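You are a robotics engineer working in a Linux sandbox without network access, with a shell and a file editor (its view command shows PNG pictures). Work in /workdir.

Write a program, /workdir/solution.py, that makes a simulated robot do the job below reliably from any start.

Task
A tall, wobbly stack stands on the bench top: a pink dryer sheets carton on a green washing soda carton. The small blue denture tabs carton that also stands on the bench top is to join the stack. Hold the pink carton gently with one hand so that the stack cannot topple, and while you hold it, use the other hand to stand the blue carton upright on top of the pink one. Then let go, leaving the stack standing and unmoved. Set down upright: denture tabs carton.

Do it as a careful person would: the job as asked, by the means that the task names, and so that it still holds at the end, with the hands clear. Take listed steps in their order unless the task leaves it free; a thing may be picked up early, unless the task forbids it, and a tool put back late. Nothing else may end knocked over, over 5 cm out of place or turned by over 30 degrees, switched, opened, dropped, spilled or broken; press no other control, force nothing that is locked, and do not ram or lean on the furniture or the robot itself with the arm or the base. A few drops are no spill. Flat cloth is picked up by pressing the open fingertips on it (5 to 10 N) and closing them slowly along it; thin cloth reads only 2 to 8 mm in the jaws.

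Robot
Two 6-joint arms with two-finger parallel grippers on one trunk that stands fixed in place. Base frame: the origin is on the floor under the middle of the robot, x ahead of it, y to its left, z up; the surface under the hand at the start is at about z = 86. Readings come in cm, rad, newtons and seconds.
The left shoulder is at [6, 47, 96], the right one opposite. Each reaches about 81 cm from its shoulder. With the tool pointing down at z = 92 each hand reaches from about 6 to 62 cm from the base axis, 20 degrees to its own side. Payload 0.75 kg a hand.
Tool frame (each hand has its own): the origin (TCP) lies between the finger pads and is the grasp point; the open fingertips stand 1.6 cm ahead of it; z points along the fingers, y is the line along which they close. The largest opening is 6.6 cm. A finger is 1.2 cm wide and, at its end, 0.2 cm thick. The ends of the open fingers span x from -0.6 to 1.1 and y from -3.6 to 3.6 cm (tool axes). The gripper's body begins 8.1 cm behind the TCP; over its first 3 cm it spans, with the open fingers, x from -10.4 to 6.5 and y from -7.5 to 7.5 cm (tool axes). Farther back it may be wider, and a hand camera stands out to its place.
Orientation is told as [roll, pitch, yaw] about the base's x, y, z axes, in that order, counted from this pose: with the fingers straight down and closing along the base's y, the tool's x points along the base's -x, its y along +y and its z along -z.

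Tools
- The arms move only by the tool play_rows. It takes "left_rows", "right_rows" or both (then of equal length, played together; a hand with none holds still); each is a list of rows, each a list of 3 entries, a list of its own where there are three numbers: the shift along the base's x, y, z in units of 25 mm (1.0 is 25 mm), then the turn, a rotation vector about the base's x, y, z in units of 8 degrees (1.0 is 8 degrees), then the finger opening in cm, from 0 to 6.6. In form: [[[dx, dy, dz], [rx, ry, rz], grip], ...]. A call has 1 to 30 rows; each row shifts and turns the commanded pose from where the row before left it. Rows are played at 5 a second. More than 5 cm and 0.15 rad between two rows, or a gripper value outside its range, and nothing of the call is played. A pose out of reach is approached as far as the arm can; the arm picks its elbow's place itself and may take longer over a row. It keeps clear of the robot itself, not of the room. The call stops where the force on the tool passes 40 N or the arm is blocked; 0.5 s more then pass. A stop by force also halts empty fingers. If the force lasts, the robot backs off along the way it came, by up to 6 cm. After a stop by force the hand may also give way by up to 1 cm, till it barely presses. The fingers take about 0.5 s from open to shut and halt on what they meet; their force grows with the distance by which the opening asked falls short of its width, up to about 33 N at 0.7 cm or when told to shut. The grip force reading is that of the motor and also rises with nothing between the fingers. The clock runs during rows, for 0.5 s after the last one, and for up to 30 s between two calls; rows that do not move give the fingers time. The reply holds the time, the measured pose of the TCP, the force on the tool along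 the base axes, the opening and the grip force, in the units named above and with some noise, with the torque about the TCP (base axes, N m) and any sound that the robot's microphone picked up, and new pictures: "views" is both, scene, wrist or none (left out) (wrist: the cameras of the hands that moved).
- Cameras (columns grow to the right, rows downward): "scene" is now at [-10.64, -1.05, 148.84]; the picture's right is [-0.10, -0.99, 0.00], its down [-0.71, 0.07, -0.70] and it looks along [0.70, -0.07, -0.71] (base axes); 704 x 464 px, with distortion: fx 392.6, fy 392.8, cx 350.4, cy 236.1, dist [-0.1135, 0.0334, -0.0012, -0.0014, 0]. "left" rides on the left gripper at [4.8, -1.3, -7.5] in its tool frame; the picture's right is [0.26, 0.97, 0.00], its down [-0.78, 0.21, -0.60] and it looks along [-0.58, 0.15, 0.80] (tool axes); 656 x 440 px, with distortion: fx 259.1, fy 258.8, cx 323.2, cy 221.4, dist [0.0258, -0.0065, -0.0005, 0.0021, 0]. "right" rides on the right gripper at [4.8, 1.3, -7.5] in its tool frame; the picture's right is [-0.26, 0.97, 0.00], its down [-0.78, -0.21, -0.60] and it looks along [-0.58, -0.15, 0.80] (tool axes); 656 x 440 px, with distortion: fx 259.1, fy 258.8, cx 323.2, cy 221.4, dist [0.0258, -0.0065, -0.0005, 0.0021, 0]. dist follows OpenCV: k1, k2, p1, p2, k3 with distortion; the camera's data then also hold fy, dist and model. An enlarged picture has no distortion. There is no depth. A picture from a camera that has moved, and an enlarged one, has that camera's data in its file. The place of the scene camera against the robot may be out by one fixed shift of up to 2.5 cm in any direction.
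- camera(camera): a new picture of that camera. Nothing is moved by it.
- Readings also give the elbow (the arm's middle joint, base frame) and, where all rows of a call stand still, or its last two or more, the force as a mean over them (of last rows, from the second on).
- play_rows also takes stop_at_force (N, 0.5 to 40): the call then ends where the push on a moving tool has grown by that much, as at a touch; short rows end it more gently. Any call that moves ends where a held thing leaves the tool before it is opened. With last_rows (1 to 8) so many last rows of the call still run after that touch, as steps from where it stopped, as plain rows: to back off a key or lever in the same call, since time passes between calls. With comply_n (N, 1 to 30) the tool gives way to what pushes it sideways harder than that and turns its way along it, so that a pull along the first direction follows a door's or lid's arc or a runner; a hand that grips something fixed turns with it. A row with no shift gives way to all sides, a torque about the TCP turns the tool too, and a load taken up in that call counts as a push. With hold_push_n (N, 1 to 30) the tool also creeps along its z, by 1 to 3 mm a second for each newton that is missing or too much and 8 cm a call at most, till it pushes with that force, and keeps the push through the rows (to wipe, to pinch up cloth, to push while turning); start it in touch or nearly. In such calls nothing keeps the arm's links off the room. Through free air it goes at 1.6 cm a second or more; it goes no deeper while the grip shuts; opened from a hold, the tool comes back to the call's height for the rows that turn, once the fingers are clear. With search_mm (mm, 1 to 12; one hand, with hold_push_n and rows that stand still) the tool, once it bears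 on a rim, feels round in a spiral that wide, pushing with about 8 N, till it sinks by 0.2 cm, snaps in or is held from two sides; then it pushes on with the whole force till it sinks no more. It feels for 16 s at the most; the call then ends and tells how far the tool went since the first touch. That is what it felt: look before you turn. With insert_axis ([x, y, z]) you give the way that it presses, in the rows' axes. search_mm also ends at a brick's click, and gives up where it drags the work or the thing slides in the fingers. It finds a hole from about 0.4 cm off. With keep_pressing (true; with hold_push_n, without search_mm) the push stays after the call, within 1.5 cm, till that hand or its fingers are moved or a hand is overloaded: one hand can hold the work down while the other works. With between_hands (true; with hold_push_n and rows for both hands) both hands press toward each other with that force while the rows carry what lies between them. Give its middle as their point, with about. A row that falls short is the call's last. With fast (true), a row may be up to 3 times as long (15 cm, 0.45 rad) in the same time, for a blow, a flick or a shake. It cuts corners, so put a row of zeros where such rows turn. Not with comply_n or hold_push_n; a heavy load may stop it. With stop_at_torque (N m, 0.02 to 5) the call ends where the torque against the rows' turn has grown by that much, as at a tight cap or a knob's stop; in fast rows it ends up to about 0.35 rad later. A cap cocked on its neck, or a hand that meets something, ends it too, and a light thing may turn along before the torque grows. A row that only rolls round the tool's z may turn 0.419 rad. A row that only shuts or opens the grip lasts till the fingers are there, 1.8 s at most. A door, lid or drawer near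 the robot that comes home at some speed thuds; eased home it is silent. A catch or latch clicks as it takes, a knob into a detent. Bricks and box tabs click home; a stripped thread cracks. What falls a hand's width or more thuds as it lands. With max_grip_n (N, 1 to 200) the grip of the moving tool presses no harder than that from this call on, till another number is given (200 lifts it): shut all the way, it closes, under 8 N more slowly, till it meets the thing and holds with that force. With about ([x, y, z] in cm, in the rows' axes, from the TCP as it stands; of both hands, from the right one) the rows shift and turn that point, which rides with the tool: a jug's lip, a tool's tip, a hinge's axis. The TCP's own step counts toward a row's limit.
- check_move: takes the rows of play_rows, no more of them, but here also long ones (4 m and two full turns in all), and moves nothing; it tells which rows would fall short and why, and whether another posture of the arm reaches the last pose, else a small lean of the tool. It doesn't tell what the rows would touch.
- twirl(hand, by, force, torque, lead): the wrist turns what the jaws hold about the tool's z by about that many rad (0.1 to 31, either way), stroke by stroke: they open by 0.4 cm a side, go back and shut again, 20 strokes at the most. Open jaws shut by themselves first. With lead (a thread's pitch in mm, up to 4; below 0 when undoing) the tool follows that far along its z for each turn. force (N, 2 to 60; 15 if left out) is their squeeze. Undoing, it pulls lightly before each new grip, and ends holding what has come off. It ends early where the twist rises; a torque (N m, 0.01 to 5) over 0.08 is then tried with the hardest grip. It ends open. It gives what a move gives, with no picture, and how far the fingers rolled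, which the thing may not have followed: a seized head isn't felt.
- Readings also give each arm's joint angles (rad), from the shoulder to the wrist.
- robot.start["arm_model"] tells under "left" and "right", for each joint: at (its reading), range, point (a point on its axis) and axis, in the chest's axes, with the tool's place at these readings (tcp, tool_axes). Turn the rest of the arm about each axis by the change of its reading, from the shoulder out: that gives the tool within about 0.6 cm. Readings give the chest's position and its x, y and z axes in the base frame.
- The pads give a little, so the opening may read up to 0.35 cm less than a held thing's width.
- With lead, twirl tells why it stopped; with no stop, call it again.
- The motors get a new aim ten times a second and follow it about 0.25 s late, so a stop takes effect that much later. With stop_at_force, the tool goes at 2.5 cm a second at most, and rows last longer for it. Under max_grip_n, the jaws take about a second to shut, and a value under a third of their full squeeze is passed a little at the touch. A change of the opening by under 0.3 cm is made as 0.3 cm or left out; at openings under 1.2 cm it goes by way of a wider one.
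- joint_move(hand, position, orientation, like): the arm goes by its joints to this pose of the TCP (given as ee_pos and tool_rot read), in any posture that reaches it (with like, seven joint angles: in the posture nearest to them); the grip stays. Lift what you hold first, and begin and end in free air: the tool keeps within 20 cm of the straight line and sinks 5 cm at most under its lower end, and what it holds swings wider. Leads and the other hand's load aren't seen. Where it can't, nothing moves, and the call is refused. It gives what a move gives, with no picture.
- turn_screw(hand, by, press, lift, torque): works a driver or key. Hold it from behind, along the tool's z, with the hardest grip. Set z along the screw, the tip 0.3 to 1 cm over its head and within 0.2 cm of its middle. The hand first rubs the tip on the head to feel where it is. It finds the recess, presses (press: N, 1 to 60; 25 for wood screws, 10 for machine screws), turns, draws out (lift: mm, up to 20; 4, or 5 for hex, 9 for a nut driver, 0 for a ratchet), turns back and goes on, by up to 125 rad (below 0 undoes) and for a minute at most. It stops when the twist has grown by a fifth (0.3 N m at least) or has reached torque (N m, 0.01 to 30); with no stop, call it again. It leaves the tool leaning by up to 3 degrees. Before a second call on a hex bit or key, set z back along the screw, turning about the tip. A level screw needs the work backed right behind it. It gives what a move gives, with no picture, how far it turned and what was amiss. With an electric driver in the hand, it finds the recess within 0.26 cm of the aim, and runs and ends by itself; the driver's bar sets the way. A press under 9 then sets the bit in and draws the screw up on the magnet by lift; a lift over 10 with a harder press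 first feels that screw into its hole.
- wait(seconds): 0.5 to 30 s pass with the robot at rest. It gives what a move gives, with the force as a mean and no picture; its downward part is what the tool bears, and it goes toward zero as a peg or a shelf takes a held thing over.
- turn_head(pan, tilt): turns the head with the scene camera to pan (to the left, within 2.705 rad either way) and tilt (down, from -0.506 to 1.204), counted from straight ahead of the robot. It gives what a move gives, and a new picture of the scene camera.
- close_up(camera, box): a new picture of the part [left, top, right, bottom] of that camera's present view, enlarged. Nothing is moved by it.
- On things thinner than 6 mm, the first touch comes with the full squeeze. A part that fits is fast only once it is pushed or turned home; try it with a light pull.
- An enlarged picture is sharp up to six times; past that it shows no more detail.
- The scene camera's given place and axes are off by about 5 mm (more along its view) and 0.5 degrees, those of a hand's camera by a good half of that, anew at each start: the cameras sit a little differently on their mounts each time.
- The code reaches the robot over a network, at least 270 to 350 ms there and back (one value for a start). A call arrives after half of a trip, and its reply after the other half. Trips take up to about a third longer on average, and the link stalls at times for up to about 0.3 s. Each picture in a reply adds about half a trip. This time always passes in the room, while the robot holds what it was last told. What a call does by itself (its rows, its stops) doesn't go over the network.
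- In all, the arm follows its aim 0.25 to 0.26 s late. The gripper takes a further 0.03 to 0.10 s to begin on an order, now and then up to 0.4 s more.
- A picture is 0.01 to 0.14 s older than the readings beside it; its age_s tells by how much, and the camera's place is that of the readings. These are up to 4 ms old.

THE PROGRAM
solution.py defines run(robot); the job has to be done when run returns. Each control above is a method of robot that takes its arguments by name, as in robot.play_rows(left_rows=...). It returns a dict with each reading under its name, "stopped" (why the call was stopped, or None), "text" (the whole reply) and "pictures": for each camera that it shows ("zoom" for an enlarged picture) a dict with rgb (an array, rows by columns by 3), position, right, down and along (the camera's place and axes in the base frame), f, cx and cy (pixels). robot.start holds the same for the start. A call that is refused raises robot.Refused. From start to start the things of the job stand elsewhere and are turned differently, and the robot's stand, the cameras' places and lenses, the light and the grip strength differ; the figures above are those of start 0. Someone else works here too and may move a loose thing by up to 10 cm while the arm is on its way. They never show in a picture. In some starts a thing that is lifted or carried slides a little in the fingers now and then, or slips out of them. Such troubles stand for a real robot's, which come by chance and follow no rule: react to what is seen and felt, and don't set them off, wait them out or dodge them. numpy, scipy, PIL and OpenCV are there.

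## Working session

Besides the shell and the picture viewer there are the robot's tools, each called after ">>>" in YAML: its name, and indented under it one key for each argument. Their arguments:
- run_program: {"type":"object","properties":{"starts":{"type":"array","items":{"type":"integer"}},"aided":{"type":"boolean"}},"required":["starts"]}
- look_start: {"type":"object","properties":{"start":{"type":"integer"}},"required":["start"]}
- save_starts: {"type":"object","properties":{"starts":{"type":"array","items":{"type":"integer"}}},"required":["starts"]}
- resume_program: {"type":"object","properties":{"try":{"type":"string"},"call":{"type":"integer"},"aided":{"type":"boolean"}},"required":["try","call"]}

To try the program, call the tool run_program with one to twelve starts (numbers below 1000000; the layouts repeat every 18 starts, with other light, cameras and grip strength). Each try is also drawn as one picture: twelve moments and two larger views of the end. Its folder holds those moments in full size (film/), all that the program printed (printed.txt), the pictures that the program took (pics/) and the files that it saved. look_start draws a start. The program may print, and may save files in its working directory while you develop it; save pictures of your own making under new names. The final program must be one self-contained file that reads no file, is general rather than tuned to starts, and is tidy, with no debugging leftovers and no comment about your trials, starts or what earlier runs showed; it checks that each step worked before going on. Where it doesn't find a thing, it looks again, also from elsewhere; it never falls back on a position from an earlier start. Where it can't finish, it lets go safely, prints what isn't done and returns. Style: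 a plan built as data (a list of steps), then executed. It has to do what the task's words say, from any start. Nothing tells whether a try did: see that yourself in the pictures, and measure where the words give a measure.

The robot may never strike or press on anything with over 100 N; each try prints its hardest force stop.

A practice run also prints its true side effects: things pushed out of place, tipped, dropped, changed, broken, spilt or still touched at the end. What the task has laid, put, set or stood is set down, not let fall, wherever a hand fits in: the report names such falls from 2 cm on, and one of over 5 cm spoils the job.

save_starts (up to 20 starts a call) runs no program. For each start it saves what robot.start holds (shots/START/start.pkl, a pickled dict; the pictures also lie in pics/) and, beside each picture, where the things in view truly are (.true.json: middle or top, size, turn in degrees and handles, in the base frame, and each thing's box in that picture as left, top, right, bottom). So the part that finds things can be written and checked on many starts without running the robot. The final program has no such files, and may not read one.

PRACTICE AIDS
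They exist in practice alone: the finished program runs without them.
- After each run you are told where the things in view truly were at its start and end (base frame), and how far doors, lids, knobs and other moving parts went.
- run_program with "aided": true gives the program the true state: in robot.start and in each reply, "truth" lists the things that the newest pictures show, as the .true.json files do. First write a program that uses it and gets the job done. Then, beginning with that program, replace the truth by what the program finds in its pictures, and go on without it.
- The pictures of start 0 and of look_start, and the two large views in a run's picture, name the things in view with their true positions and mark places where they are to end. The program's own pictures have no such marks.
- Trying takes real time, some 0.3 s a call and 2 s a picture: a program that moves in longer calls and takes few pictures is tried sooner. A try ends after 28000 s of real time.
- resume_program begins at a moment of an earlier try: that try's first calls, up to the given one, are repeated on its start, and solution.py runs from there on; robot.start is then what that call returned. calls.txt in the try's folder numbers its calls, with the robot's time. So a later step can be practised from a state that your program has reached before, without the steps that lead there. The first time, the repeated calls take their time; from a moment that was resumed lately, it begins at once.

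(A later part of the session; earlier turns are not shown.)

>>> run_program:
  starts: [218,221,223,226]
  aided: true

```text
start 218: the program ran to its end; ended at 685 s after 230 calls; force stops 0; side effects: none; picture: runs/028_start218/film.png
truly, at the start (base frame, cm): dryer sheets box middle [41.0, 5.0, 108.5], turned -90.0 degrees; denture tabs box middle [44.0, -15.8, 91.2], turned 88.0 degrees; hair colour box middle [35.0, 30.0, 91.2], turned -90.0 degrees; toothbrush head middle [58.8, -53.0, 104.9], turned -90.0 degrees; ultraviolet steriliser box start button middle [52.8, 45.9, 91.2], slid to -0.0 (shut 0.0, open 0.3); electric toothbrush power button middle [57.4, -53.0, 96.5], slid to -0.0 (shut 0.0, open 0.3); ultraviolet steriliser box lid middle [54.9, 59.0, 91.7], turned to -0.0 degrees (shut 0.0, open 100.0); electric toothbrush middle [59.0, -53.0, 93.5], turned -90.0 degrees; ultraviolet steriliser box middle [55.0, 56.6, 88.5], turned -90.0 degrees; brush washer pad middle [57.0, 33.0, 89.3], turned to 0.0 degrees (shut 0.0, open 360.0); bench jug middle [57.5, -25.0, 93.2], turned 0.0 degrees; brush washer middle [57.0, 31.5, 89.8], turned -90.0 degrees; brush washer switch middle [55.8, 26.1, 89.3], slid to 0.0 (shut 0.0, open 1.8); rechargeable battery middle [51.9, -70.0, 86.7], turned -94.0 degrees
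truly, at the end (base frame, cm): dryer sheets box middle [40.9, 5.1, 108.5], turned -90.0 degrees; denture tabs box middle [40.6, 5.0, 121.2], turned -93.0 degrees; hair colour box middle [35.0, 30.0, 91.2], turned -90.0 degrees; toothbrush head middle [58.8, -53.0, 104.9], turned -90.0 degrees; ultraviolet steriliser box start button middle [52.8, 45.9, 91.2], slid to -0.0 (shut 0.0, open 0.3); electric toothbrush power button middle [57.4, -53.0, 96.5], slid to -0.0 (shut 0.0, open 0.3); ultraviolet steriliser box lid middle [54.9, 59.0, 91.7], turned to -0.0 degrees (shut 0.0, open 100.0); electric toothbrush middle [59.0, -53.0, 93.5], turned -90.0 degrees; ultraviolet steriliser box middle [55.0, 56.6, 88.5], turned -90.0 degrees; brush washer pad middle [57.0, 33.0, 89.3], turned to 0.0 degrees (shut 0.0, open 360.0); brush washer middle [57.0, 31.5, 89.8], turned -90.0 degrees; bench jug middle [57.5, -25.0, 93.2], turned 0.0 degrees; brush washer switch middle [55.8, 26.1, 89.3], slid to 0.0 (shut 0.0, open 1.8); rechargeable battery middle [51.9, -70.0, 86.7], turned -94.0 degrees
truly, parts that move: ultraviolet steriliser box start button slides from 0 (shut) to 3 (open) mm: -0 at the start, -0 to -0 on the way, -0 at the end; electric toothbrush power button slides from 0 (shut) to 3 (open) mm: -0 at the start, -0 to -0 on the way, -0 at the end; ultraviolet steriliser box lid turns from 0 (shut) to 100 (open) degrees: -0 at the start, -0 to -0 on the way, -0 at the end; brush washer pad turns from 0 (shut) to 360 (open) degrees: 0 at the start, 0 to 0 on the way, 0 at the end; brush washer switch slides from 0 (shut) to 18 (open) mm: 0 at the start, 0 to 0 on the way, 0 at the end; roller heater switch slides from 0 (shut) to 18 (open) mm: 0 at the start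, 0 to 0 on the way, 0 at the end; straightener arm turns from 0 (shut) to 9 (open) degrees: 9 at the start, 9 to 9 on the way, 9 at the end; bench third top drawer slides from 0 (shut) to 400 (open) mm: 0 at the start, 0 to 0 on the way, 0 at the end
Could not bring the blue carton to the stack: dropped from [ 9. -1. 96.].
Could not pick up the blue carton: the right hand does not see the blue carton before it.
Could not pick up the blue carton: the right hand does not see the blue carton before it.
Done: the blue carton stands on the stack, and both hands are clear.
calls 230 time 684.4

start 221: the program ran to its end; ended at 210 s after 74 calls; force stops 0; side effects: none; picture: runs/028_start221/film.png
truly, at the start (base frame, cm): dryer sheets box middle [41.0, 5.0, 108.5], turned -90.0 degrees; denture tabs box middle [28.6, -24.2, 91.2], turned 0.0 degrees; hair colour box middle [35.0, 30.0, 91.2], turned -90.0 degrees; toothbrush head middle [58.8, -53.0, 104.9], turned -90.0 degrees; ultraviolet steriliser box start button middle [52.8, 45.9, 91.2], slid to -0.0 (shut 0.0, open 0.3); electric toothbrush power button middle [57.4, -53.0, 96.5], slid to -0.0 (shut 0.0, open 0.3); ultraviolet steriliser box lid middle [54.9, 59.0, 91.7], turned to -0.0 degrees (shut 0.0, open 100.0); electric toothbrush middle [59.0, -53.0, 93.5], turned -90.0 degrees; ultraviolet steriliser box middle [55.0, 56.6, 88.5], turned -90.0 degrees; brush washer pad middle [57.0, 33.0, 89.3], turned to 0.0 degrees (shut 0.0, open 360.0); brush washer middle [57.0, 31.5, 89.8], turned -90.0 degrees; bench jug middle [57.5, -25.0, 93.2], turned 0.0 degrees; brush washer switch middle [55.8, 26.1, 89.3], slid to 0.0 (shut 0.0, open 1.8); rechargeable battery middle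 [51.9, -70.0, 86.7], turned -94.0 degrees
truly, at the end (base frame, cm): dryer sheets box middle [41.0, 5.0, 108.5], turned -90.0 degrees; denture tabs box middle [40.4, 4.9, 121.2], turned 87.0 degrees; hair colour box middle [35.0, 30.0, 91.2], turned -90.0 degrees; toothbrush head middle [58.8, -53.0, 104.9], turned -90.0 degrees; ultraviolet steriliser box start button middle [52.8, 45.9, 91.2], slid to -0.0 (shut 0.0, open 0.3); electric toothbrush power button middle [57.4, -53.0, 96.5], slid to -0.0 (shut 0.0, open 0.3); ultraviolet steriliser box lid middle [54.9, 59.0, 91.7], turned to -0.0 degrees (shut 0.0, open 100.0); electric toothbrush middle [59.0, -53.0, 93.5], turned -90.0 degrees; ultraviolet steriliser box middle [55.0, 56.6, 88.5], turned -90.0 degrees; brush washer pad middle [57.0, 33.0, 89.3], turned to 0.0 degrees (shut 0.0, open 360.0); brush washer middle [57.0, 31.5, 89.8], turned -90.0 degrees; bench jug middle [57.5, -25.0, 93.2], turned 0.0 degrees; brush washer switch middle [55.8, 26.1, 89.3], slid to 0.0 (shut 0.0, open 1.8); rechargeable battery middle [51.9, -70.0, 86.7], turned -94.0 degrees
truly, parts that move: ultraviolet steriliser box start button slides from 0 (shut) to 3 (open) mm: -0 at the start, -0 to -0 on the way, -0 at the end; electric toothbrush power button slides from 0 (shut) to 3 (open) mm: -0 at the start, -0 to -0 on the way, -0 at the end; ultraviolet steriliser box lid turns from 0 (shut) to 100 (open) degrees: -0 at the start, -0 to -0 on the way, -0 at the end; brush washer pad turns from 0 (shut) to 360 (open) degrees: 0 at the start, 0 to 0 on the way, 0 at the end; brush washer switch slides from 0 (shut) to 18 (open) mm: 0 at the start, 0 to 0 on the way, 0 at the end; wax warmer dial turns from 0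 (shut) to 180 (open) degrees: 0 at the start, 0 to 0 on the way, 0 at the end; bench third top drawer slides from 0 (shut) to 400 (open) mm: 0 at the start, 0 to 0 on the way, 0 at the end; wax warmer lid turns from 0 (shut) to 105 (open) degrees: -0 at the start, -0 to -0 on the way, -0 at the end
Could not bring the blue carton to the stack: dropped from [11. -2. 96.].
Done: the blue carton stands on the stack, and both hands are clear.
calls 74 time 209.5

start 223: the program ran to its end; ended at 372 s after 127 calls; force stops 0; side effects: none; picture: runs/028_start223/film.png
truly, at the start (base frame, cm): dryer sheets box middle [46.0, 5.0, 108.5], turned -90.0 degrees; denture tabs box middle [47.1, -22.9, 91.2], turned -175.0 degrees; hair colour box middle [40.0, 30.0, 91.2], turned -90.0 degrees; toothbrush head middle [63.8, -53.0, 104.9], turned -90.0 degrees; ultraviolet steriliser box start button middle [57.8, 45.9, 91.2], slid to -0.0 (shut 0.0, open 0.3); electric toothbrush power button middle [62.4, -53.0, 96.5], slid to -0.0 (shut 0.0, open 0.3); ultraviolet steriliser box lid middle [59.9, 59.0, 91.7], turned to -0.0 degrees (shut 0.0, open 100.0); electric toothbrush middle [64.0, -53.0, 93.5], turned -90.0 degrees; ultraviolet steriliser box middle [60.0, 56.6, 88.5], turned -90.0 degrees; brush washer pad middle [62.0, 33.0, 89.3], turned to 0.0 degrees (shut 0.0, open 360.0); brush washer middle [62.0, 31.5, 89.8], turned -90.0 degrees; bench jug middle [62.5, -25.0, 93.2], turned 0.0 degrees
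truly, at the end (base frame, cm): dryer sheets box middle [46.0, 5.2, 108.5], turned -90.0 degrees; denture tabs box middle [46.0, 5.2, 121.2], turned 75.0 degrees; hair colour box middle [40.0, 30.0, 91.2], turned -90.0 degrees; toothbrush head middle [63.8, -53.0, 104.9], turned -90.0 degrees; ultraviolet steriliser box start button middle [57.8, 45.9, 91.2], slid to -0.0 (shut 0.0, open 0.3); electric toothbrush power button middle [62.4, -53.0, 96.5], slid to -0.0 (shut 0.0, open 0.3); ultraviolet steriliser box lid middle [59.9, 59.0, 91.7], turned to -0.0 degrees (shut 0.0, open 100.0); electric toothbrush middle [64.0, -53.0, 93.5], turned -90.0 degrees; ultraviolet steriliser box middle [60.0, 56.6, 88.5], turned -90.0 degrees; bench light switch middle [14.0, -88.6, 115.0], turned to 14.0 degrees (shut 0.0, open 14.0); brush washer pad middle [62.0, 33.0, 89.3], turned to 0.0 degrees (shut 0.0, open 360.0)
truly, parts that move: ultraviolet steriliser box start button slides from 0 (shut) to 3 (open) mm: -0 at the start, -0 to -0 on the way, -0 at the end; electric toothbrush power button slides from 0 (shut) to 3 (open) mm: -0 at the start, -0 to -0 on the way, -0 at the end; ultraviolet steriliser box lid turns from 0 (shut) to 100 (open) degrees: -0 at the start, -0 to -0 on the way, -0 at the end; brush washer pad turns from 0 (shut) to 360 (open) degrees: 0 at the start, 0 to 0 on the way, 0 at the end; brush washer switch slides from 0 (shut) to 18 (open) mm: 0 at the start, 0 to 0 on the way, 0 at the end; bench third top drawer slides from 0 (shut) to 400 (open) mm: 0 at the start, 0 to 0 on the way, 0 at the end; straightener arm turns from 0 (shut) to 9 (open) degrees: 9 at the start, 9 to 9 on the way, 9 at the end; wax warmer dial turns from 0 (shut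) to 180 (open) degrees: 0 at the start, 0 to 0 on the way, 0 at the end
Could not bring the blue carton to the stack: dropped from [12. -4. 95.].
Done: the blue carton stands on the stack, and both hands are clear.
calls 127 time 371.6

start 226: the program ran to its end; ended at 369 s after 123 calls; force stops 0; side effects: none; picture: runs/028_start226/film.png
truly, at the start (base frame, cm): dryer sheets box middle [41.0, 5.0, 108.5], turned -90.0 degrees; denture tabs box middle [30.9, -21.2, 91.2], turned 74.0 degrees; hair colour box middle [35.0, 30.0, 91.2], turned -90.0 degrees; toothbrush head middle [58.8, -53.0, 104.9], turned -90.0 degrees; ultraviolet steriliser box start button middle [52.8, 45.9, 91.2], slid to -0.0 (shut 0.0, open 0.3); electric toothbrush power button middle [57.4, -53.0, 96.5], slid to -0.0 (shut 0.0, open 0.3); ultraviolet steriliser box lid middle [54.9, 59.0, 91.7], turned to -0.0 degrees (shut 0.0, open 100.0); electric toothbrush middle [59.0, -53.0, 93.5], turned -90.0 degrees; ultraviolet steriliser box middle [55.0, 56.6, 88.5], turned -90.0 degrees; brush washer pad middle [57.0, 33.0, 89.3], turned to 0.0 degrees (shut 0.0, open 360.0); bench jug middle [57.5, -25.0, 93.2], turned 0.0 degrees; brush washer middle [57.0, 31.5, 89.8], turned -90.0 degrees; brush washer switch middle [55.8, 26.1, 89.3], slid to 0.0 (shut 0.0, open 1.8); rechargeable battery middle [51.9, -70.0, 86.7], turned -94.0 degrees
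truly, at the end (base frame, cm): dryer sheets box middle [40.8, 5.0, 108.5], turned -90.0 degrees; denture tabs box middle [40.6, 4.9, 121.2], turned -90.0 degrees; hair colour box middle [35.0, 30.0, 91.2], turned -90.0 degrees; toothbrush head middle [58.8, -53.0, 104.9], turned -90.0 degrees; ultraviolet steriliser box start button middle [52.8, 45.9, 91.2], slid to -0.0 (shut 0.0, open 0.3); electric toothbrush power button middle [57.4, -53.0, 96.5], slid to -0.0 (shut 0.0, open 0.3); ultraviolet steriliser box lid middle [54.9, 59.0, 91.7], turned to -0.0 degrees (shut 0.0, open 100.0); electric toothbrush middle [59.0, -53.0, 93.5], turned -90.0 degrees; ultraviolet steriliser box middle [55.0, 56.6, 88.5], turned -90.0 degrees; brush washer pad middle [57.0, 33.0, 89.3], turned to 0.0 degrees (shut 0.0, open 360.0); brush washer middle [57.0, 31.5, 89.8], turned -90.0 degrees; bench jug middle [57.5, -25.0, 93.2], turned 0.0 degrees; brush washer switch middle [55.8, 26.1, 89.3], slid to 0.0 (shut 0.0, open 1.8); rechargeable battery middle [51.9, -70.0, 86.7], turned -94.0 degrees
truly, parts that move: ultraviolet steriliser box start button slides from 0 (shut) to 3 (open) mm: -0 at the start, -0 to -0 on the way, -0 at the end; electric toothbrush power button slides from 0 (shut) to 3 (open) mm: -0 at the start, -0 to -0 on the way, -0 at the end; ultraviolet steriliser box lid turns from 0 (shut) to 100 (open) degrees: -0 at the start, -0 to -0 on the way, -0 at the end; brush washer pad turns from 0 (shut) to 360 (open) degrees: 0 at the start, 0 to 0 on the way, 0 at the end; brush washer switch slides from 0 (shut) to 18 (open) mm: 0 at the start, 0 to 0 on the way, 0 at the end; wax warmer dial turns from 0 (shut) to 180 (open) degrees: 0 at the start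, 0 to 0 on the way, 0 at the end; bench third top drawer slides from 0 (shut) to 400 (open) mm: 0 at the start, 0 to 0 on the way, 0 at the end; wax warmer lid turns from 0 (shut) to 105 (open) degrees: -0 at the start, -0 to -0 on the way, -0 at the end
Could not pick up the blue carton: the blue carton has slid in the fingers.
Could not bring the blue carton to the stack: dropped from [ 8. -4. 95.].
Done: the blue carton stands on the stack, and both hands are clear.
calls 123 time 368.7
```

```bash
cd /workdir/dev; ls; python3 summ.py 028 | head -120
```

```text
build.py
dbg.py
ex1.py
ex2.py
ex3.py
final_v1.py
fing.py
fing2.py
footer.py
kin.py
mont.py
old2
old3
old4
old5
old6
p1_base.py
p2_vision.py
p3_arm.py
p4_plan.py
p5_job.py
summ.py
t1.py
t10.py
t11.py
t12.py
t13.py
t14.py
t15.py
t16.py
t17.py
t18.py
t19.py
t2.py
t20.py
t21.py
t22.py
t23.py
t24.py
t25.py
t26.py
t27.py
t28.py
t29.py
t3.py
t30.py
t31.py
t32.py
t33.pkl
t33.py
t34.py
t35.py
t36.py
t37.py
t4.py
t40.py
t41.py
t42.py
t43.py
t44.py
t45.py
t46.py
t47.py
t48.py
t49.py
t5.py
t50.py
t51.py
t52.py
t6.py
t7.py
t8.py
t9.py
x1.py
x2.py
x3.py
x4.py
x5.py
x6.py
x7.py
x8.py
028_start218 230 zb:0.00/0.00 rb:0.00/0.00 miss 37 load 4  [-0.52 -0.03 12.75] tilt 1.0  ([40.6, 5.0, 121.2], -93.0, 0)  ([40.9, 5.1, 108.5], -90.0, 0)
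    [6] grip right az 88 dip 72 at [-0.3  0.   3.8] bend 1 leeway 0.0 to (array([ 38., -18.,  91.]), 75)
    [27] grip right az 75 dip 14 at [-1.   0.   1.5] bend 1 leeway 0.0 to False
    [52] !! dropped from [ 9. -1. 96.]
    [65] grip right az 101 dip 14 at [-1.   0.   1.5] bend -1 leeway 0.0 to False
    [75] !! the right hand does not see the blue carton before it
    [91] grip stroke right way [0.98 0.19 0.  ] z [ 0.13  0.29 -0.95] -> [-0.11  0.3  -0.95] by [  0.3 -18.2   0. ] bend 1
    [112] grip stroke right way [-0.95 -0.31  0.  ] z [-0.25  0.19 -0.95] -> [ 0.7   0.5  -0.51] by [-8.1 -2.6  0.9] bend 1
    [133] grip right az 106 dip -15 at [-1.   0.  -0.3] bend 1 leeway 0.0 to (array([ 38., -18.,  90.]), -134)
    [158] grip right az -135 dip 14 at [-1.   0.   1.5] bend 1 leeway 0.0 to False
    [165] !! the right hand does not see the blue carton before it
    [171] grip right az -138 dip 45 at [-0.7  0.   2. ] bend 1 leeway 0.0 to (array([ 38., -18.,  91.]), 75)
    [195] grip right az 75 dip 14 at [-1.   0.   1.5] bend 1 leeway 0.0 to False
    nudged [75]     truth dentu ([8.2, 8.3, 85.5], 11.0, 90) [-1.4  7.3 -3.1]
    nudged [101]     truth dentu ([8.7, 5.7, 85.5], 18.0, 90) [ 0.2 -2.8  0. ]
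    nudged [123]     truth dentu ([4.1, 4.2, 87.6], 17.0, 90) [-4.4 -1.4  2.2]
    nudged [125]     truth dentu ([3.3, 4.0, 87.2], 17.0, 90) [-0.7 -0.3 -0.4]
    nudged [165]     truth dentu ([43.7, -10.5, 89.9], -157.0, 90) [5.4 8.4 0. ]
028_start221 74  miss 17 load 4  [-0.6  -0.01 12.75] tilt 1.0  ([40.4, 4.9, 121.2], 87.0, 0)  ([41.0, 5.0, 108.5], -90.0, 0)
    [4] grip right az -0 dip 14 at [-1.   0.   1.5] bend 1 leeway 0.0 to False
    [29] !! dropped from [11. -2. 96.]
    [35] grip right az 28 dip 14 at [-1.   0.   1.5] bend 1 leeway 0.0 to False
028_start223 127 zp:0.55/0.89 zb:0.51/0.84 miss 21 load 6  [-0.23  0.02 12.75] tilt 1.0  ([46.0, 5.2, 121.2], 75.0, 0)  ([46.0, 5.2, 108.5], -90.0, 0)
    [5] grip right az 4 dip 14 at [-1.   0.   1.5] bend 1 leeway 0.0 to False
    [30] !! dropped from [12. -4. 95.]
    [38] grip stroke right way [ 0.92 -0.38 -0.  ] z [ 0.27  0.17 -0.95] -> [-0.66  0.55 -0.51] by [ 7.9 -3.3  0.9] bend 1
    [58] grip right az -137 dip 30 at [-2.4  0.   3.3] bend 1 leeway 0.0 to (array([ 43., -19.,  91.]), 75)
    [83] grip right az 76 dip 14 at [-1.   0.   1.5] bend 1 leeway 0.0 to False
    nudged [49]     truth dentu ([12.0, -13.9, 87.6], -23.0, 89) [ 4.  -1.5  2.3]
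    nudged [51]     truth dentu ([12.8, -14.2, 87.2], -170.0, 90) [ 0.8 -0.3 -0.4]
028_start226 123 zb:0.59/0.77 rb:0.40/0.25 miss 23 load 4  [-0.61 -0.13 12.75] tilt 0.8  ([40.6, 4.9, 121.2], -90.0, 0)  ([40.8, 5.0, 108.5], -90.0, 0)
    [6] grip right az 74 dip 14 at [-1.   0.   1.5] bend 1 leeway 0.0 to False
    [27] !! the blue carton has slid in the fingers
    [40] grip right az 74 dip 14 at [-1.   0.   1.5] bend 1 leeway 0.0 to False
    [55] !! dropped from [ 8. -4. 95.]
    [62] grip stroke right way [-0.94 -0.34 -0.  ] z [-0.26  0.18 -0.95] -> [ 0.69  0.52 -0.51] by [-8.  -2.9  0.9] bend 1
    [85] grip right az -100 dip 14 at [-1.   0.   1.5] bend 1 leeway 0.0 to False
    nudged [74]     truth dentu ([9.0, -13.4, 87.6], 20.0, 89) [-3.8 -1.1  2.2]
    nudged [77]     truth dentu ([7.9, -13.8, 87.2], 16.0, 90) [-0.5 -0.2 -0.4]
```

```bash
cd /workdir/dev; cat build.py; cat p1_base.py
```

```text
import sys,glob,re
src=''.join(open(f).read() for f in sorted(glob.glob('/workdir/dev/p[1-5]_*.py')))
if sys.argv[1:]==['final']:
    src=''.join(l for l in src.splitlines(True) if not l.rstrip().endswith('# DEV'))
else:
    src+=open('/workdir/dev/footer.py').read()
if sys.argv[1:2]==['x']: src+='\n'+open(sys.argv[2]).read()
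compile(src,'solution.py','exec'); open('/workdir/solution.py','w').write(src); print(len(src.splitlines()),'lines')
"""Stand the blue denture tabs carton on the stack while the other hand steadies the pink carton.

Lengths are in cm and angles in rad; poses are 4 x 4 matrices in the base frame.
"""
import copy
import itertools
from collections import namedtuple

import cv2
import numpy as np
from scipy.optimize import least_squares
from scipy.spatial.transform import Rotation

DEG = np.pi / 180
BENCH_Z = 86.0
DECK_Z, DECK_FRONT = 83.35, 18.0  # the plate on which the arms stand
OPEN = 6.6
UP = np.array([0.0, 0.0, 1.0])
TOOL_DOWN = np.diag([-1.0, 1.0, -1.0])


class Trouble(Exception):
    """A step did not have its intended result."""


class Knock(Trouble):
    """An arm has run into something."""


# ---------------------------------------------------------------- poses

def unit(v):
    return v / np.maximum(np.linalg.norm(v, axis=-1, keepdims=True), 1e-9)


def ramp(x, zero, one):
    return np.clip((x - zero) / (one - zero), 0.0, 1.0)


def wrap(angle):
    return (angle + np.pi) % (2 * np.pi) - np.pi


def turn(vector):
    return Rotation.from_rotvec(vector).as_matrix()


def turn_between(a, b):
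    """The rotation vector, in base axes, that takes pose a to pose b."""
    return Rotation.from_matrix(b[:3, :3] @ a[:3, :3].T).as_rotvec()


def pose(place=(0, 0, 0), axes=np.eye(3)):
    out = np.eye(4)
    out[:3, :3], out[:3, 3] = axes, place
    return out


def inverse(a):
    return pose(-a[:3, :3].T @ a[:3, 3], a[:3, :3].T)


def carry(a, points):
    return points @ a[:3, :3].T + a[:3, 3]


def nudged(a, shift=(0, 0, 0), vector=(0, 0, 0)):
    """Pose a, shifted along the base axes and turned about its own origin."""
    return pose(a[:3, 3] + shift, turn(vector) @ a[:3, :3])


def backed(hand, back, up=0.0):
    """A hand's pose, drawn back along its fingers and raised."""
    return nudged(hand, UP * up - back * hand[:3, 2])


def about(point, vector):
    """A turn about a point."""
    return pose(point, turn(vector)) @ pose(-point)


def blend(a, b, share):
    return nudged(a, (b[:3, 3] - a[:3, 3]) * share, turn_between(a, b) * share)


def standing(place, yaw):
    return pose(place, turn(UP * yaw))


def yaw_of(a):
    return np.arctan2(a[1, 0], a[0, 0])


def tilt_of(a):
    return np.arccos(np.clip(a[2, 2], -1, 1))


def apart(a, b):
    return np.linalg.norm(a[:3, 3] - b[:3, 3])


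def facing(box, direction):
    """Of the two equal ways to name an upright carton's pose, the one whose x runs along direction."""
    return box if box[:3, 0] @ direction >= 0 else box @ standing((0, 0, 0), np.pi)
```

```bash
cd /workdir/dev; cat p2_vision.py
```

```text
# ---------------------------------------------------------------- seeing cartons

INK, CARD, MIXED = 1, 0, -1


class Carton:
    """A carton's shape and print. Its x runs along the broad faces, y across them, z up.

    The narrow faces are inked but for a strip at the foot and a barcode label; the broad faces
    are inked in their upper half. The constants give these as shares of the face. The top is
    bare, the foot inked.
    """

    STRIP = 0.12
    LABEL_FOOT, LABEL_TOP, LABEL_WIDTH = 0.166, 0.364, 0.765
    BROAD_INK, BROAD_CARD = 0.54, 0.42
    ROUNDING = 0.04

    def __init__(self, name, size, hue, hue_slack, saturation):
        self.name, self.half = name, np.array(size) / 2
        self.hue, self.hue_slack, self.saturation = hue, hue_slack, saturation
        self.spots = self._spots()
        self.rims = self._rims()

    def _print_at(self, axis, point):
        height = (point[2] / self.half[2] + 1) / 2
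        if axis == 0:
            label = self.LABEL_FOOT < height < self.LABEL_TOP and abs(point[1]) < self.LABEL_WIDTH * self.half[1]
            return INK if height > self.STRIP and not label else CARD
        if axis == 1 and height > self.BROAD_CARD:
            return INK if height > self.BROAD_INK else MIXED
        return INK if axis == 2 and height < 0.5 else CARD

    def _spots(self):
        """Points spread over the faces, with their normals and what is printed there."""
        rows = []
        for axis, sign in itertools.product(range(3), (-1, 1)):
            normal = sign * np.eye(3)[axis]
            others = [k for k in range(3) if k != axis]
            grids = [np.linspace(-0.88, 0.88, int(2 * self.half[k])) for k in others]
            for shares in itertools.product(*grids):
                point = normal * self.half
                point[others] = self.half[others] * shares
                rows.append((point, normal, self._print_at(axis, point)))
        return [np.array(column) for column in zip(*rows)]

    def _rims(self):
        """Points on each face's rounded border: tangent, way inward, own and neighbour normal and print."""
        rows, half = [], self.half - self.ROUNDING
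        for axis, across in itertools.permutations(range(3), 2):
            run = 3 - axis - across
            tangent = np.eye(3)[run]
            for sign, end in itertools.product((-1, 1), repeat=2):
                normal, beyond = sign * np.eye(3)[axis], end * np.eye(3)[across]
                for share in np.linspace(-0.92, 0.92, max(12, int(4 * half[run]))):
                    point = (normal + beyond + share * tangent) * half
                    rows.append((point, tangent, -beyond, normal, beyond,
                                 self._print_at(axis, point), self._print_at(across, point)))
                    if axis == 0 and across == 2 and end < 0:
                        for height in (self.STRIP, self.LABEL_TOP)[:1 + (abs(share) < 0.9 * self.LABEL_WIDTH)]:
                            rows.append((point + UP * 2 * half[2] * height, tangent, UP, normal, normal, INK, CARD))
        return [np.array(column) for column in zip(*rows)]

    def stances(self, foot, vectors=((0, 0, 0),)):
        """The carton's poses at rest on a level at this height, when turned from upright by these vectors."""
        return [pose(UP * (foot + np.abs(axes[2]) @ self.half), axes) for axes in turn(np.array(vectors) * DEG)]


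PINK = Carton("pink carton", (10.5, 5.5, 15.0), hue=335, hue_slack=30, saturation=0.22)
GREEN = Carton("green carton", (10.5, 5.5, 15.0), hue=120, hue_slack=40, saturation=0.35)
BLUE = Carton("blue carton", (7.8, 4.5, 10.5), hue=220, hue_slack=22, saturation=0.38)
TUMBLES = ((0, 0, 0), (0, 90, 0), (0, -90, 0), (90, 0, 0), (-90, 0, 0), (180, 0, 0))

Sighting = namedtuple("Sighting", "pose support match")


def credible(seen, support=0.4):
    """Whether enough of a fitted pose's edges, and its colours, are borne out by the picture."""
    return seen.support > support and seen.match > 0.5


def merit(seen):
    """Ranks fitted poses; where the picture hardly tells them apart, an upright one wins."""
    return seen.support + seen.match + 0.1 * seen.pose[2, 2]


class View:
    """One picture, with its camera and the part of it that the fingers hide."""

    def __init__(self, picture, camera=None):
        self.rgb = cv2.GaussianBlur(np.asarray(picture["rgb"], np.float32) / 255, (0, 0), 0.8)
        self.hsv = cv2.cvtColor(self.rgb, cv2.COLOR_RGB2HSV)
        self.size = np.array(self.rgb.shape[1::-1])
        self.focal = np.array([picture["f"], picture.get("fy", picture["f"])])
        self.centre = np.array([picture["cx"], picture["cy"]])
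        self.dist = np.array(picture.get("dist", np.zeros(5)), float)
        self.camera = self.stated_camera(picture) if camera is None else camera
        self.free = np.ones(self.rgb.shape[:2], np.float32)

    @staticmethod
    def stated_camera(picture):
        axes = np.column_stack([picture["right"], picture["down"], picture["along"]])
        return pose(picture["position"], Rotation.from_matrix(axes).as_matrix())

    def pixels(self, points):
        local = (points - self.camera[:3, 3]) @ self.camera[:3, :3]
        depth = np.maximum(local[..., 2], 0.3)
        x, y = np.clip(local[..., 0] / depth, -2, 2), np.clip(local[..., 1] / depth, -2, 2)
        k1, k2, p1, p2, k3 = self.dist
        r2 = x * x + y * y
        radial = 1 + r2 * (k1 + r2 * (k2 + r2 * k3))
        bent = np.stack([x * radial + 2 * p1 * x * y + p2 * (r2 + 2 * x * x),
                         y * radial + 2 * p2 * x * y + p1 * (r2 + 2 * y * y)], -1)
        return bent * self.focal + self.centre

    def at_height(self, pixel, z):
        """The point of the level plane z that shows at this pixel."""
        flat = ((np.array(pixel) - self.centre) / self.focal).reshape(1, 1, 2)
        ray = self.camera[:3, :3] @ np.append(cv2.undistortPoints(flat, np.eye(3), self.dist), 1)
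        return self.camera[:3, 3] + ray * (z - self.camera[2, 3]) / min(ray[2], -0.05)

    @staticmethod
    def read(layer, pixels):
        """A layer's values at rows of pixels; zero outside the picture."""
        pixels = pixels.astype(np.float32)
        return cv2.remap(layer, pixels[..., 0], pixels[..., 1], cv2.INTER_LINEAR)

    def ink(self, carton):
        """How much each pixel looks like the carton's colour, from 0 to 1."""
        hue, saturation, value = cv2.split(self.hsv)
        off = np.abs((hue - carton.hue + 180) % 360 - 180)
        return (ramp(off, carton.hue_slack, 0.6 * carton.hue_slack) * ramp(value * saturation, 0.04, 0.08)
                * ramp(saturation, 0.6 * carton.saturation, 1.2 * carton.saturation))

    def card(self):
        """How much each pixel looks like bare white card, from 0 to 1."""
        return ramp(self.hsv[..., 1], 0.45, 0.05) * ramp(self.hsv[..., 2], 0.12, 0.3)

    def edges(self, points, tangents, inward, likeness, reach):
        """Seek across projected edges for the step at which likeness falls off outward.

        Gives the edge pixels, their outward normals, and which were in view and which were found.
        """
        at = self.pixels(points)
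        along = unit(self.pixels(points + 0.01 * tangents) - at)
        out = along[:, ::-1] * (1, -1)
        out *= np.where(((self.pixels(points + 0.01 * inward) - at) * out).sum(1) > 0, -1, 1)[:, None]
        steps = np.arange(-reach - 3, reach + 3.1, 0.5)
        line = at[:, None] + out[:, None] * steps[:, None]
        colour = sum(self.read(self.rgb, line + k * along[:, None]) for k in (-2, 0, 2)) / 3
        slope = np.linalg.norm(colour[:, 7:-5] - colour[:, 5:-7], axis=2)
        like, free = likeness(line), self.read(self.free, line) > 0.99
        clear = free[:, :-12] & free[:, 12:]
        score = slope * ramp(like[:, :-12] - like[:, 12:], 0.1, 0.6) * clear
        score *= 1 - 0.5 * (steps[6:-6] / reach) ** 2
        each = np.arange(len(at))
        best = score.argmax(1)
        found = score[each, best] > 0.008
        for _ in range(3):
            best = np.clip(best, 1, slope.shape[1] - 2)
            best = best + np.argmax([slope[each, best + k] for k in (-1, 0, 1)], 0) - 1
        best = np.clip(best, 1, slope.shape[1] - 2)
        a, b, c = (slope[each, best + k] for k in (-1, 0, 1))
        offset = steps[6:-6][best] + 0.5 * np.clip(0.5 * (a - c) / np.minimum(a - 2 * b + c, -1e-6), -1, 1)
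        shown = clear[:, clear.shape[1] // 2]
        return at + out * offset[:, None], out, shown, found & shown


class Finder:
    """Fits a carton's pose to one view: coarsely by its colours, then finely by its edges."""

    def __init__(self, view, carton):
        self.view, self.carton = view, carton
        self.ink, self.card = view.ink(carton), view.card()
        self.white = self.card * (0.3 + view.hsv[..., 2])

    def layers(self, box):
        """Ink with its lettering closed over, and card, both softened to suit the carton's size."""
        per_cm = self.view.focal[0] / apart(box, self.view.camera)
        side = 2 * int(np.clip(0.45 * per_cm, 1, 7)) + 1
        closed = cv2.morphologyEx(self.ink, cv2.MORPH_CLOSE, np.ones((side, side), np.uint8))
        return [cv2.GaussianBlur(layer, (0, 0), min(0.2 * per_cm, 5)) for layer in (closed, self.card)]

    def match(self, boxes, layers):
        """For each pose, how well the colours in the picture agree with it, 1 at best."""
        view, boxes = self.view, np.array(boxes)
        axes, places = boxes[:, :3, :3], boxes[:, None, :3, 3]
        eye = (view.camera[:3, 3] - places) @ axes

        def mean(layer, points, weights, blind):
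            pixels = view.pixels(points @ axes.transpose(0, 2, 1) + places)
            weights = weights * view.read(view.free, pixels)
            return ((view.read(layer, pixels) * weights).sum(1) + 2 * blind) / (weights.sum(1) + 2)

        points, normals, printed = self.carton.spots
        shown = np.maximum((unit(eye - points) * normals).sum(2), 0)
        rim, _, _, own, other, own_print, _ = (column[::2] for column in self.carton.rims)
        border = (((eye - rim) * own).sum(2) > 0) & (((eye - rim) * other).sum(2) <= 0)
        sight = unit(rim - eye)
        away = unit(own + other - sight * (sight * (own + other)).sum(2, keepdims=True))
        ink, card = layers
        return (0.75 * mean(ink, points, shown * (printed == INK), 0.3)
                + 0.25 * mean(card - ink, points, shown * (printed == CARD), 0.5)
                - 0.6 * mean(ink, rim + 0.7 * away, border * (own_print == INK), 0.2))

    def coarse(self, guess, spread):
        """Search round a guess; spread gives the likely error of its place and its turn."""
        layers, random = self.layers(guess), np.random.default_rng(0)
        middle, scatter = np.zeros(6), np.diag(np.square(spread))
        for _ in range(6):
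            trials = random.multivariate_normal(middle, scatter, 160)
            trials[0] = middle
            boxes = np.tile(guess, (len(trials), 1, 1))
            boxes[:, :3, :3] = turn(trials[:, 3:]) @ guess[:3, :3]
            boxes[:, :3, 3] += trials[:, :3]
            scores = self.match(boxes, layers) - 0.003 * np.square(trials / spread).sum(1)
            best = trials[np.argsort(-scores)[:20]]
            middle, scatter = best.mean(0), 0.75 * np.cov(best.T) + 0.25 * scatter
        return nudged(guess, middle[:3], middle[3:])

    def _edges(self, box, reach):
        points, tangents, inward, own, other, own_print, other_print = self.carton.rims
        sight = carry(inverse(box), self.view.camera[:3, 3]) - points
        two_tone = (own_print == INK) & (other_print == CARD)
        use = ((sight * own).sum(1) > 0) & (own_print != MIXED) & (((sight * other).sum(1) <= 0) | two_tone)
        inked, axes = own_print[use] == INK, box[:3, :3].T

        def likeness(line):
            return np.where(inked[:, None], self.view.read(self.ink, line), self.view.read(self.white, line))

        return (points[use], inked) + self.view.edges(
            carry(box, points[use]), tangents[use] @ axes, inward[use] @ axes, likeness, reach)

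    def fine(self, box, guess, spread):
        """Pull a pose onto the edges in the picture, held loosely to the guess."""
        probes = 1e-4 * np.eye(6)
        for reach in (12, 8, 5, 3, 2):
            points, inked, edge, out, shown, found = self._edges(box, reach)
            if found.sum() < 15:
                return Sighting(box, 0.0, 0.0)

            def gaps_at(trial):
                return ((self.view.pixels(carry(trial, points)) - edge) * out).sum(1)

            hold = np.square(0.5 * reach / spread)
            for _ in range(8):
                gaps = gaps_at(box)
                slopes = np.array([gaps_at(nudged(box, probe[:3], probe[3:])) - gaps for probe in probes]) / 1e-4
                weighted = slopes * found / (1 + (4 * gaps / reach) ** 2)
                drift = np.concatenate([box[:3, 3] - guess[:3, 3], turn_between(guess, box)])
                step = -np.linalg.solve(weighted @ slopes.T + np.diag(hold), weighted @ gaps + hold * drift)
                box = nudged(box, step[:3], step[3:])
        near = found & (np.abs(gaps_at(box)) < 1.2)
        weights = np.where(inked, 1.0, 0.5) * shown
        return Sighting(box, (weights * near).sum() / (weights.sum() + 5), self.match([box], self.layers(box))[0])

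    def fit(self, guess, spread):
        """The best of several fits, since a face seen edge-on can trap a single one."""
        spread = np.array(spread, float)
        rough = self.coarse(guess, spread)
        sight = unit(self.view.camera[:3, 3] - rough[:3, 3])
        front = rough[:3, 3] + sight * np.min(self.carton.half / np.maximum(np.abs(sight @ rough[:3, :3]), 1e-6))
        vectors = [turn_between(rough, guess)] + [UP * yaw * DEG for yaw in (0, 4, -4, 9, -9, 16, -16)]
        starts = [about(front, vector) @ rough for vector in vectors]
        near = max((self.fine(start, guess, spread) for start in [guess] + starts[:4]), key=merit)
        turned = max((self.fine(start, start, spread) for start in starts[4:]), key=merit)
        return turned if merit(turned) > merit(near) + 0.18 else near

    def locate(self, guess, doubt, support=0.4):
        """The carton's pose within about doubt cm of a guess, or failing that farther off; None if not there.

        Clear edges make up for poor colours, as in the hand's own shadow.
        """
        for shift in (doubt, 2 * doubt + 0.3):
            seen = self.fit(guess, [shift] * 3 + [min(2.5 * shift, 8) * DEG] * 3)
            say("locate", self.carton.name, guess, seen, view=self.view, doubt=shift)  # DEV
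            if seen.support > support and seen.match > 0.5 - 0.3 * ramp(seen.support, 0.5, 0.8):
                return seen.pose
        return None

    def _likeliest(self, place, stance):
        """The best match of a stance at any yaw and a little way round a place."""
        shifts = np.linspace(-3, 3, 7)
        boxes = [standing((place[0] + x, place[1] + y, 0), yaw) @ stance
                 for x in shifts for y in shifts for yaw in np.arange(12) * np.pi / 12]
        scores = self.match(boxes, self.layers(boxes[0]))
        return Sighting(boxes[scores.argmax()], 0.0, scores.max())

    def candidates(self, stances):
        """Poses fitted at each patch of the carton's colour within the arms' reach, the likeliest first."""
        patches, rough = cv2.GaussianBlur(self.ink, (0, 0), 10), []
        for _ in range(10):
            _, peak, _, pixel = cv2.minMaxLoc(patches)
            cv2.circle(patches, pixel, 30, 0, -1)
            for stance in stances:
                place = self.view.at_height(pixel, stance[2, 3] + 0.3 * self.carton.half[2])
                if peak > 0.2 and 0 < place[0] < 70 and abs(place[1]) < 60:
                    rough.append(self._likeliest(place + unit(place - self.view.camera[:3, 3]) * (2, 2, 0), stance))
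        rough = sorted(rough, key=lambda seen: -seen.match)[:3 + len(stances)]
        fits = [self.fit(seen.pose, (1.5, 1.5, 1.5, DEG, DEG, 15 * DEG)) for seen in rough if seen.match > 0.3]
        return sorted(filter(credible, fits), key=merit, reverse=True)


# ---------------------------------------------------------------- seeing the fingers

def finger_outline(opening, side):
    """A finger in its tool frame: two tip corners and the ways the edges run back from them."""
    return (np.array([0.875, side * (opening / 2 + 0.03), 1.72]), np.array([0.182, side * 0.49, -1]),
            np.array([-0.15, side * (opening / 2 + 0.01), 1.72]), np.array([-0.348, side * 0.093, -1]))


def hide_fingers(view, hand, opening):
    for side in (-1, 1):
        near, near_way, far, far_way = finger_outline(opening, side)
        runs = np.linspace(0, 6, 7)[:, None]
        outline = np.vstack([(near + runs * near_way)[::-1], far + 1.3 * runs * far_way,
                             far + 8 * far_way + (0, 6 * side, 0)])
        corners = [np.round(view.pixels(carry(hand, outline))).astype(np.int32)]
        cv2.fillPoly(view.free, corners, 0)
        cv2.polylines(view.free, corners, True, 0, 5)


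def calibrate_mount(picture, mount):
    """Correct a hand camera's pose in the tool frame by where the open fingers show. None if they don't."""
    view = View(picture, mount)
    dark = ramp(view.hsv[..., 2], 0.45, 0.1)
    rows = []
    for side in (-1, 1):
        near, near_way, far, far_way = finger_outline(OPEN, side)
        inside = (near + far) / 2 + 0.75 * (near_way + far_way)
        for start, way, shares in ((near, near_way, np.linspace(0.3, 2.5, 12)),
                                   (near, far - near, np.linspace(0.25, 0.75, 5)),
                                   (far, far_way, np.linspace(0.3, 5, 20))):
            rows += [(start + share * way, way, inside - start) for share in shares]
    points, tangents, inward = (np.array(column) for column in zip(*rows))
    spread, error = np.array([0.25, 0.25, 0.3, 0.2 * DEG, 0.2 * DEG, 0.2 * DEG]), np.zeros(6)
    for reach in (26, 14, 8, 4, 2):
        edge, out, _, found = view.edges(points, tangents, inward, lambda line: view.read(dark, line), reach)

        def misses(trial):
            view.camera = nudged(mount, trial[:3], trial[3:])
            return np.concatenate([((view.pixels(points) - edge) * out).sum(1) * found, 0.5 * trial / spread])

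        error = least_squares(misses, error, x_scale=spread, loss="soft_l1", f_scale=reach / 6).x
        near = found & (np.abs(misses(error)[:len(points)]) < 1)
    return view.camera if min(half.mean() for half in np.split(near, 2)) > 0.6 else None


# ---------------------------------------------------------------- the head camera

class Head:
    """The head camera. The known height of the stack corrects the camera's stated height."""

    GAZES = ((-0.1, 0.78), (-0.6, 0.8), (0.45, 0.8), (-0.1, 1.1))

    def __init__(self, robot):
        self.robot, self.lift = robot, 0.0
        self.wide = self._view(robot.start["pictures"]["scene"])

    def _view(self, picture):
        return View(picture, nudged(View.stated_camera(picture), UP * self.lift))

    def raise_by(self, rise):
        self.lift += rise
        self.wide.camera = nudged(self.wide.camera, UP * rise)

    def gaze(self, pan, tilt):
        self.wide = self._view(self.robot.turn_head(pan=float(pan), tilt=float(tilt))["pictures"]["scene"])

    def toward(self, place):
        x, y, z = place - self.wide.camera[:3, 3]
        return np.arctan2(y, x), min(np.arctan2(-z, np.hypot(x, y)), 1.2)

    def close_up(self, *things):
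        """An enlarged view of some (carton, pose) pairs, with the black grippers masked out."""
        signs = np.array(list(itertools.product((-1, 1), repeat=3)))
        corners = np.vstack([carry(box, signs * (carton.half + 1.5)) for carton, box in things])
        pixels = self.wide.pixels(corners)
        if np.any(pixels < -10) or np.any(pixels > self.wide.size + 10):
            self.gaze(*self.toward(corners.mean(0)))
            pixels = self.wide.pixels(corners)
        size = self.wide.size * np.clip((np.ptp(pixels, axis=0) / self.wide.size).max(), 0.2, 1)
        corner = np.clip((pixels.min(0) + pixels.max(0) - size) / 2, 0, self.wide.size - size)
        box = [int(value) for value in (*corner, *(corner + size))]
        view = self._view(self.robot.close_up(camera="scene", box=box)["pictures"]["zoom"])
        _, saturation, value = cv2.split(view.hsv)
        dark = ((value < 0.24) & (value * saturation < 0.05)).astype(np.uint8)
        view.free = 1 - cv2.erode(dark, np.ones((7, 7))).astype(np.float32)
        return view

    def at_height(self, box, z):
        """A seen pose, moved along the line of sight (which a picture tells least well) to a known height."""
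        eye = self.wide.camera[:3, 3]
        return pose(eye + (box[:3, 3] - eye) * (z - eye[2]) / (box[2, 3] - eye[2]), box[:3, :3])

    def inspect(self, carton, box, shift=1.0):
        """The best fit of a carton that is expected to rest about there."""
        view = self.close_up((carton, box))
        seen = Finder(view, carton).fit(box, [shift] * 3 + [DEG, DEG, 4 * shift * DEG])
        say("inspect", carton.name, box, seen, view=view)  # DEV
        return seen

    def scan(self, carton, stances):
        """The carton's pose in the latest wide view, or None."""
        rough = Finder(self.wide, carton).candidates(stances)[:3]
        fits = [self.inspect(carton, seen.pose) for seen in rough if merit(seen) > merit(rough[0]) - 0.25]
        fits = [seen for seen in fits if credible(seen, 0.45)]
        return max(fits, key=merit).pose if fits else None
```

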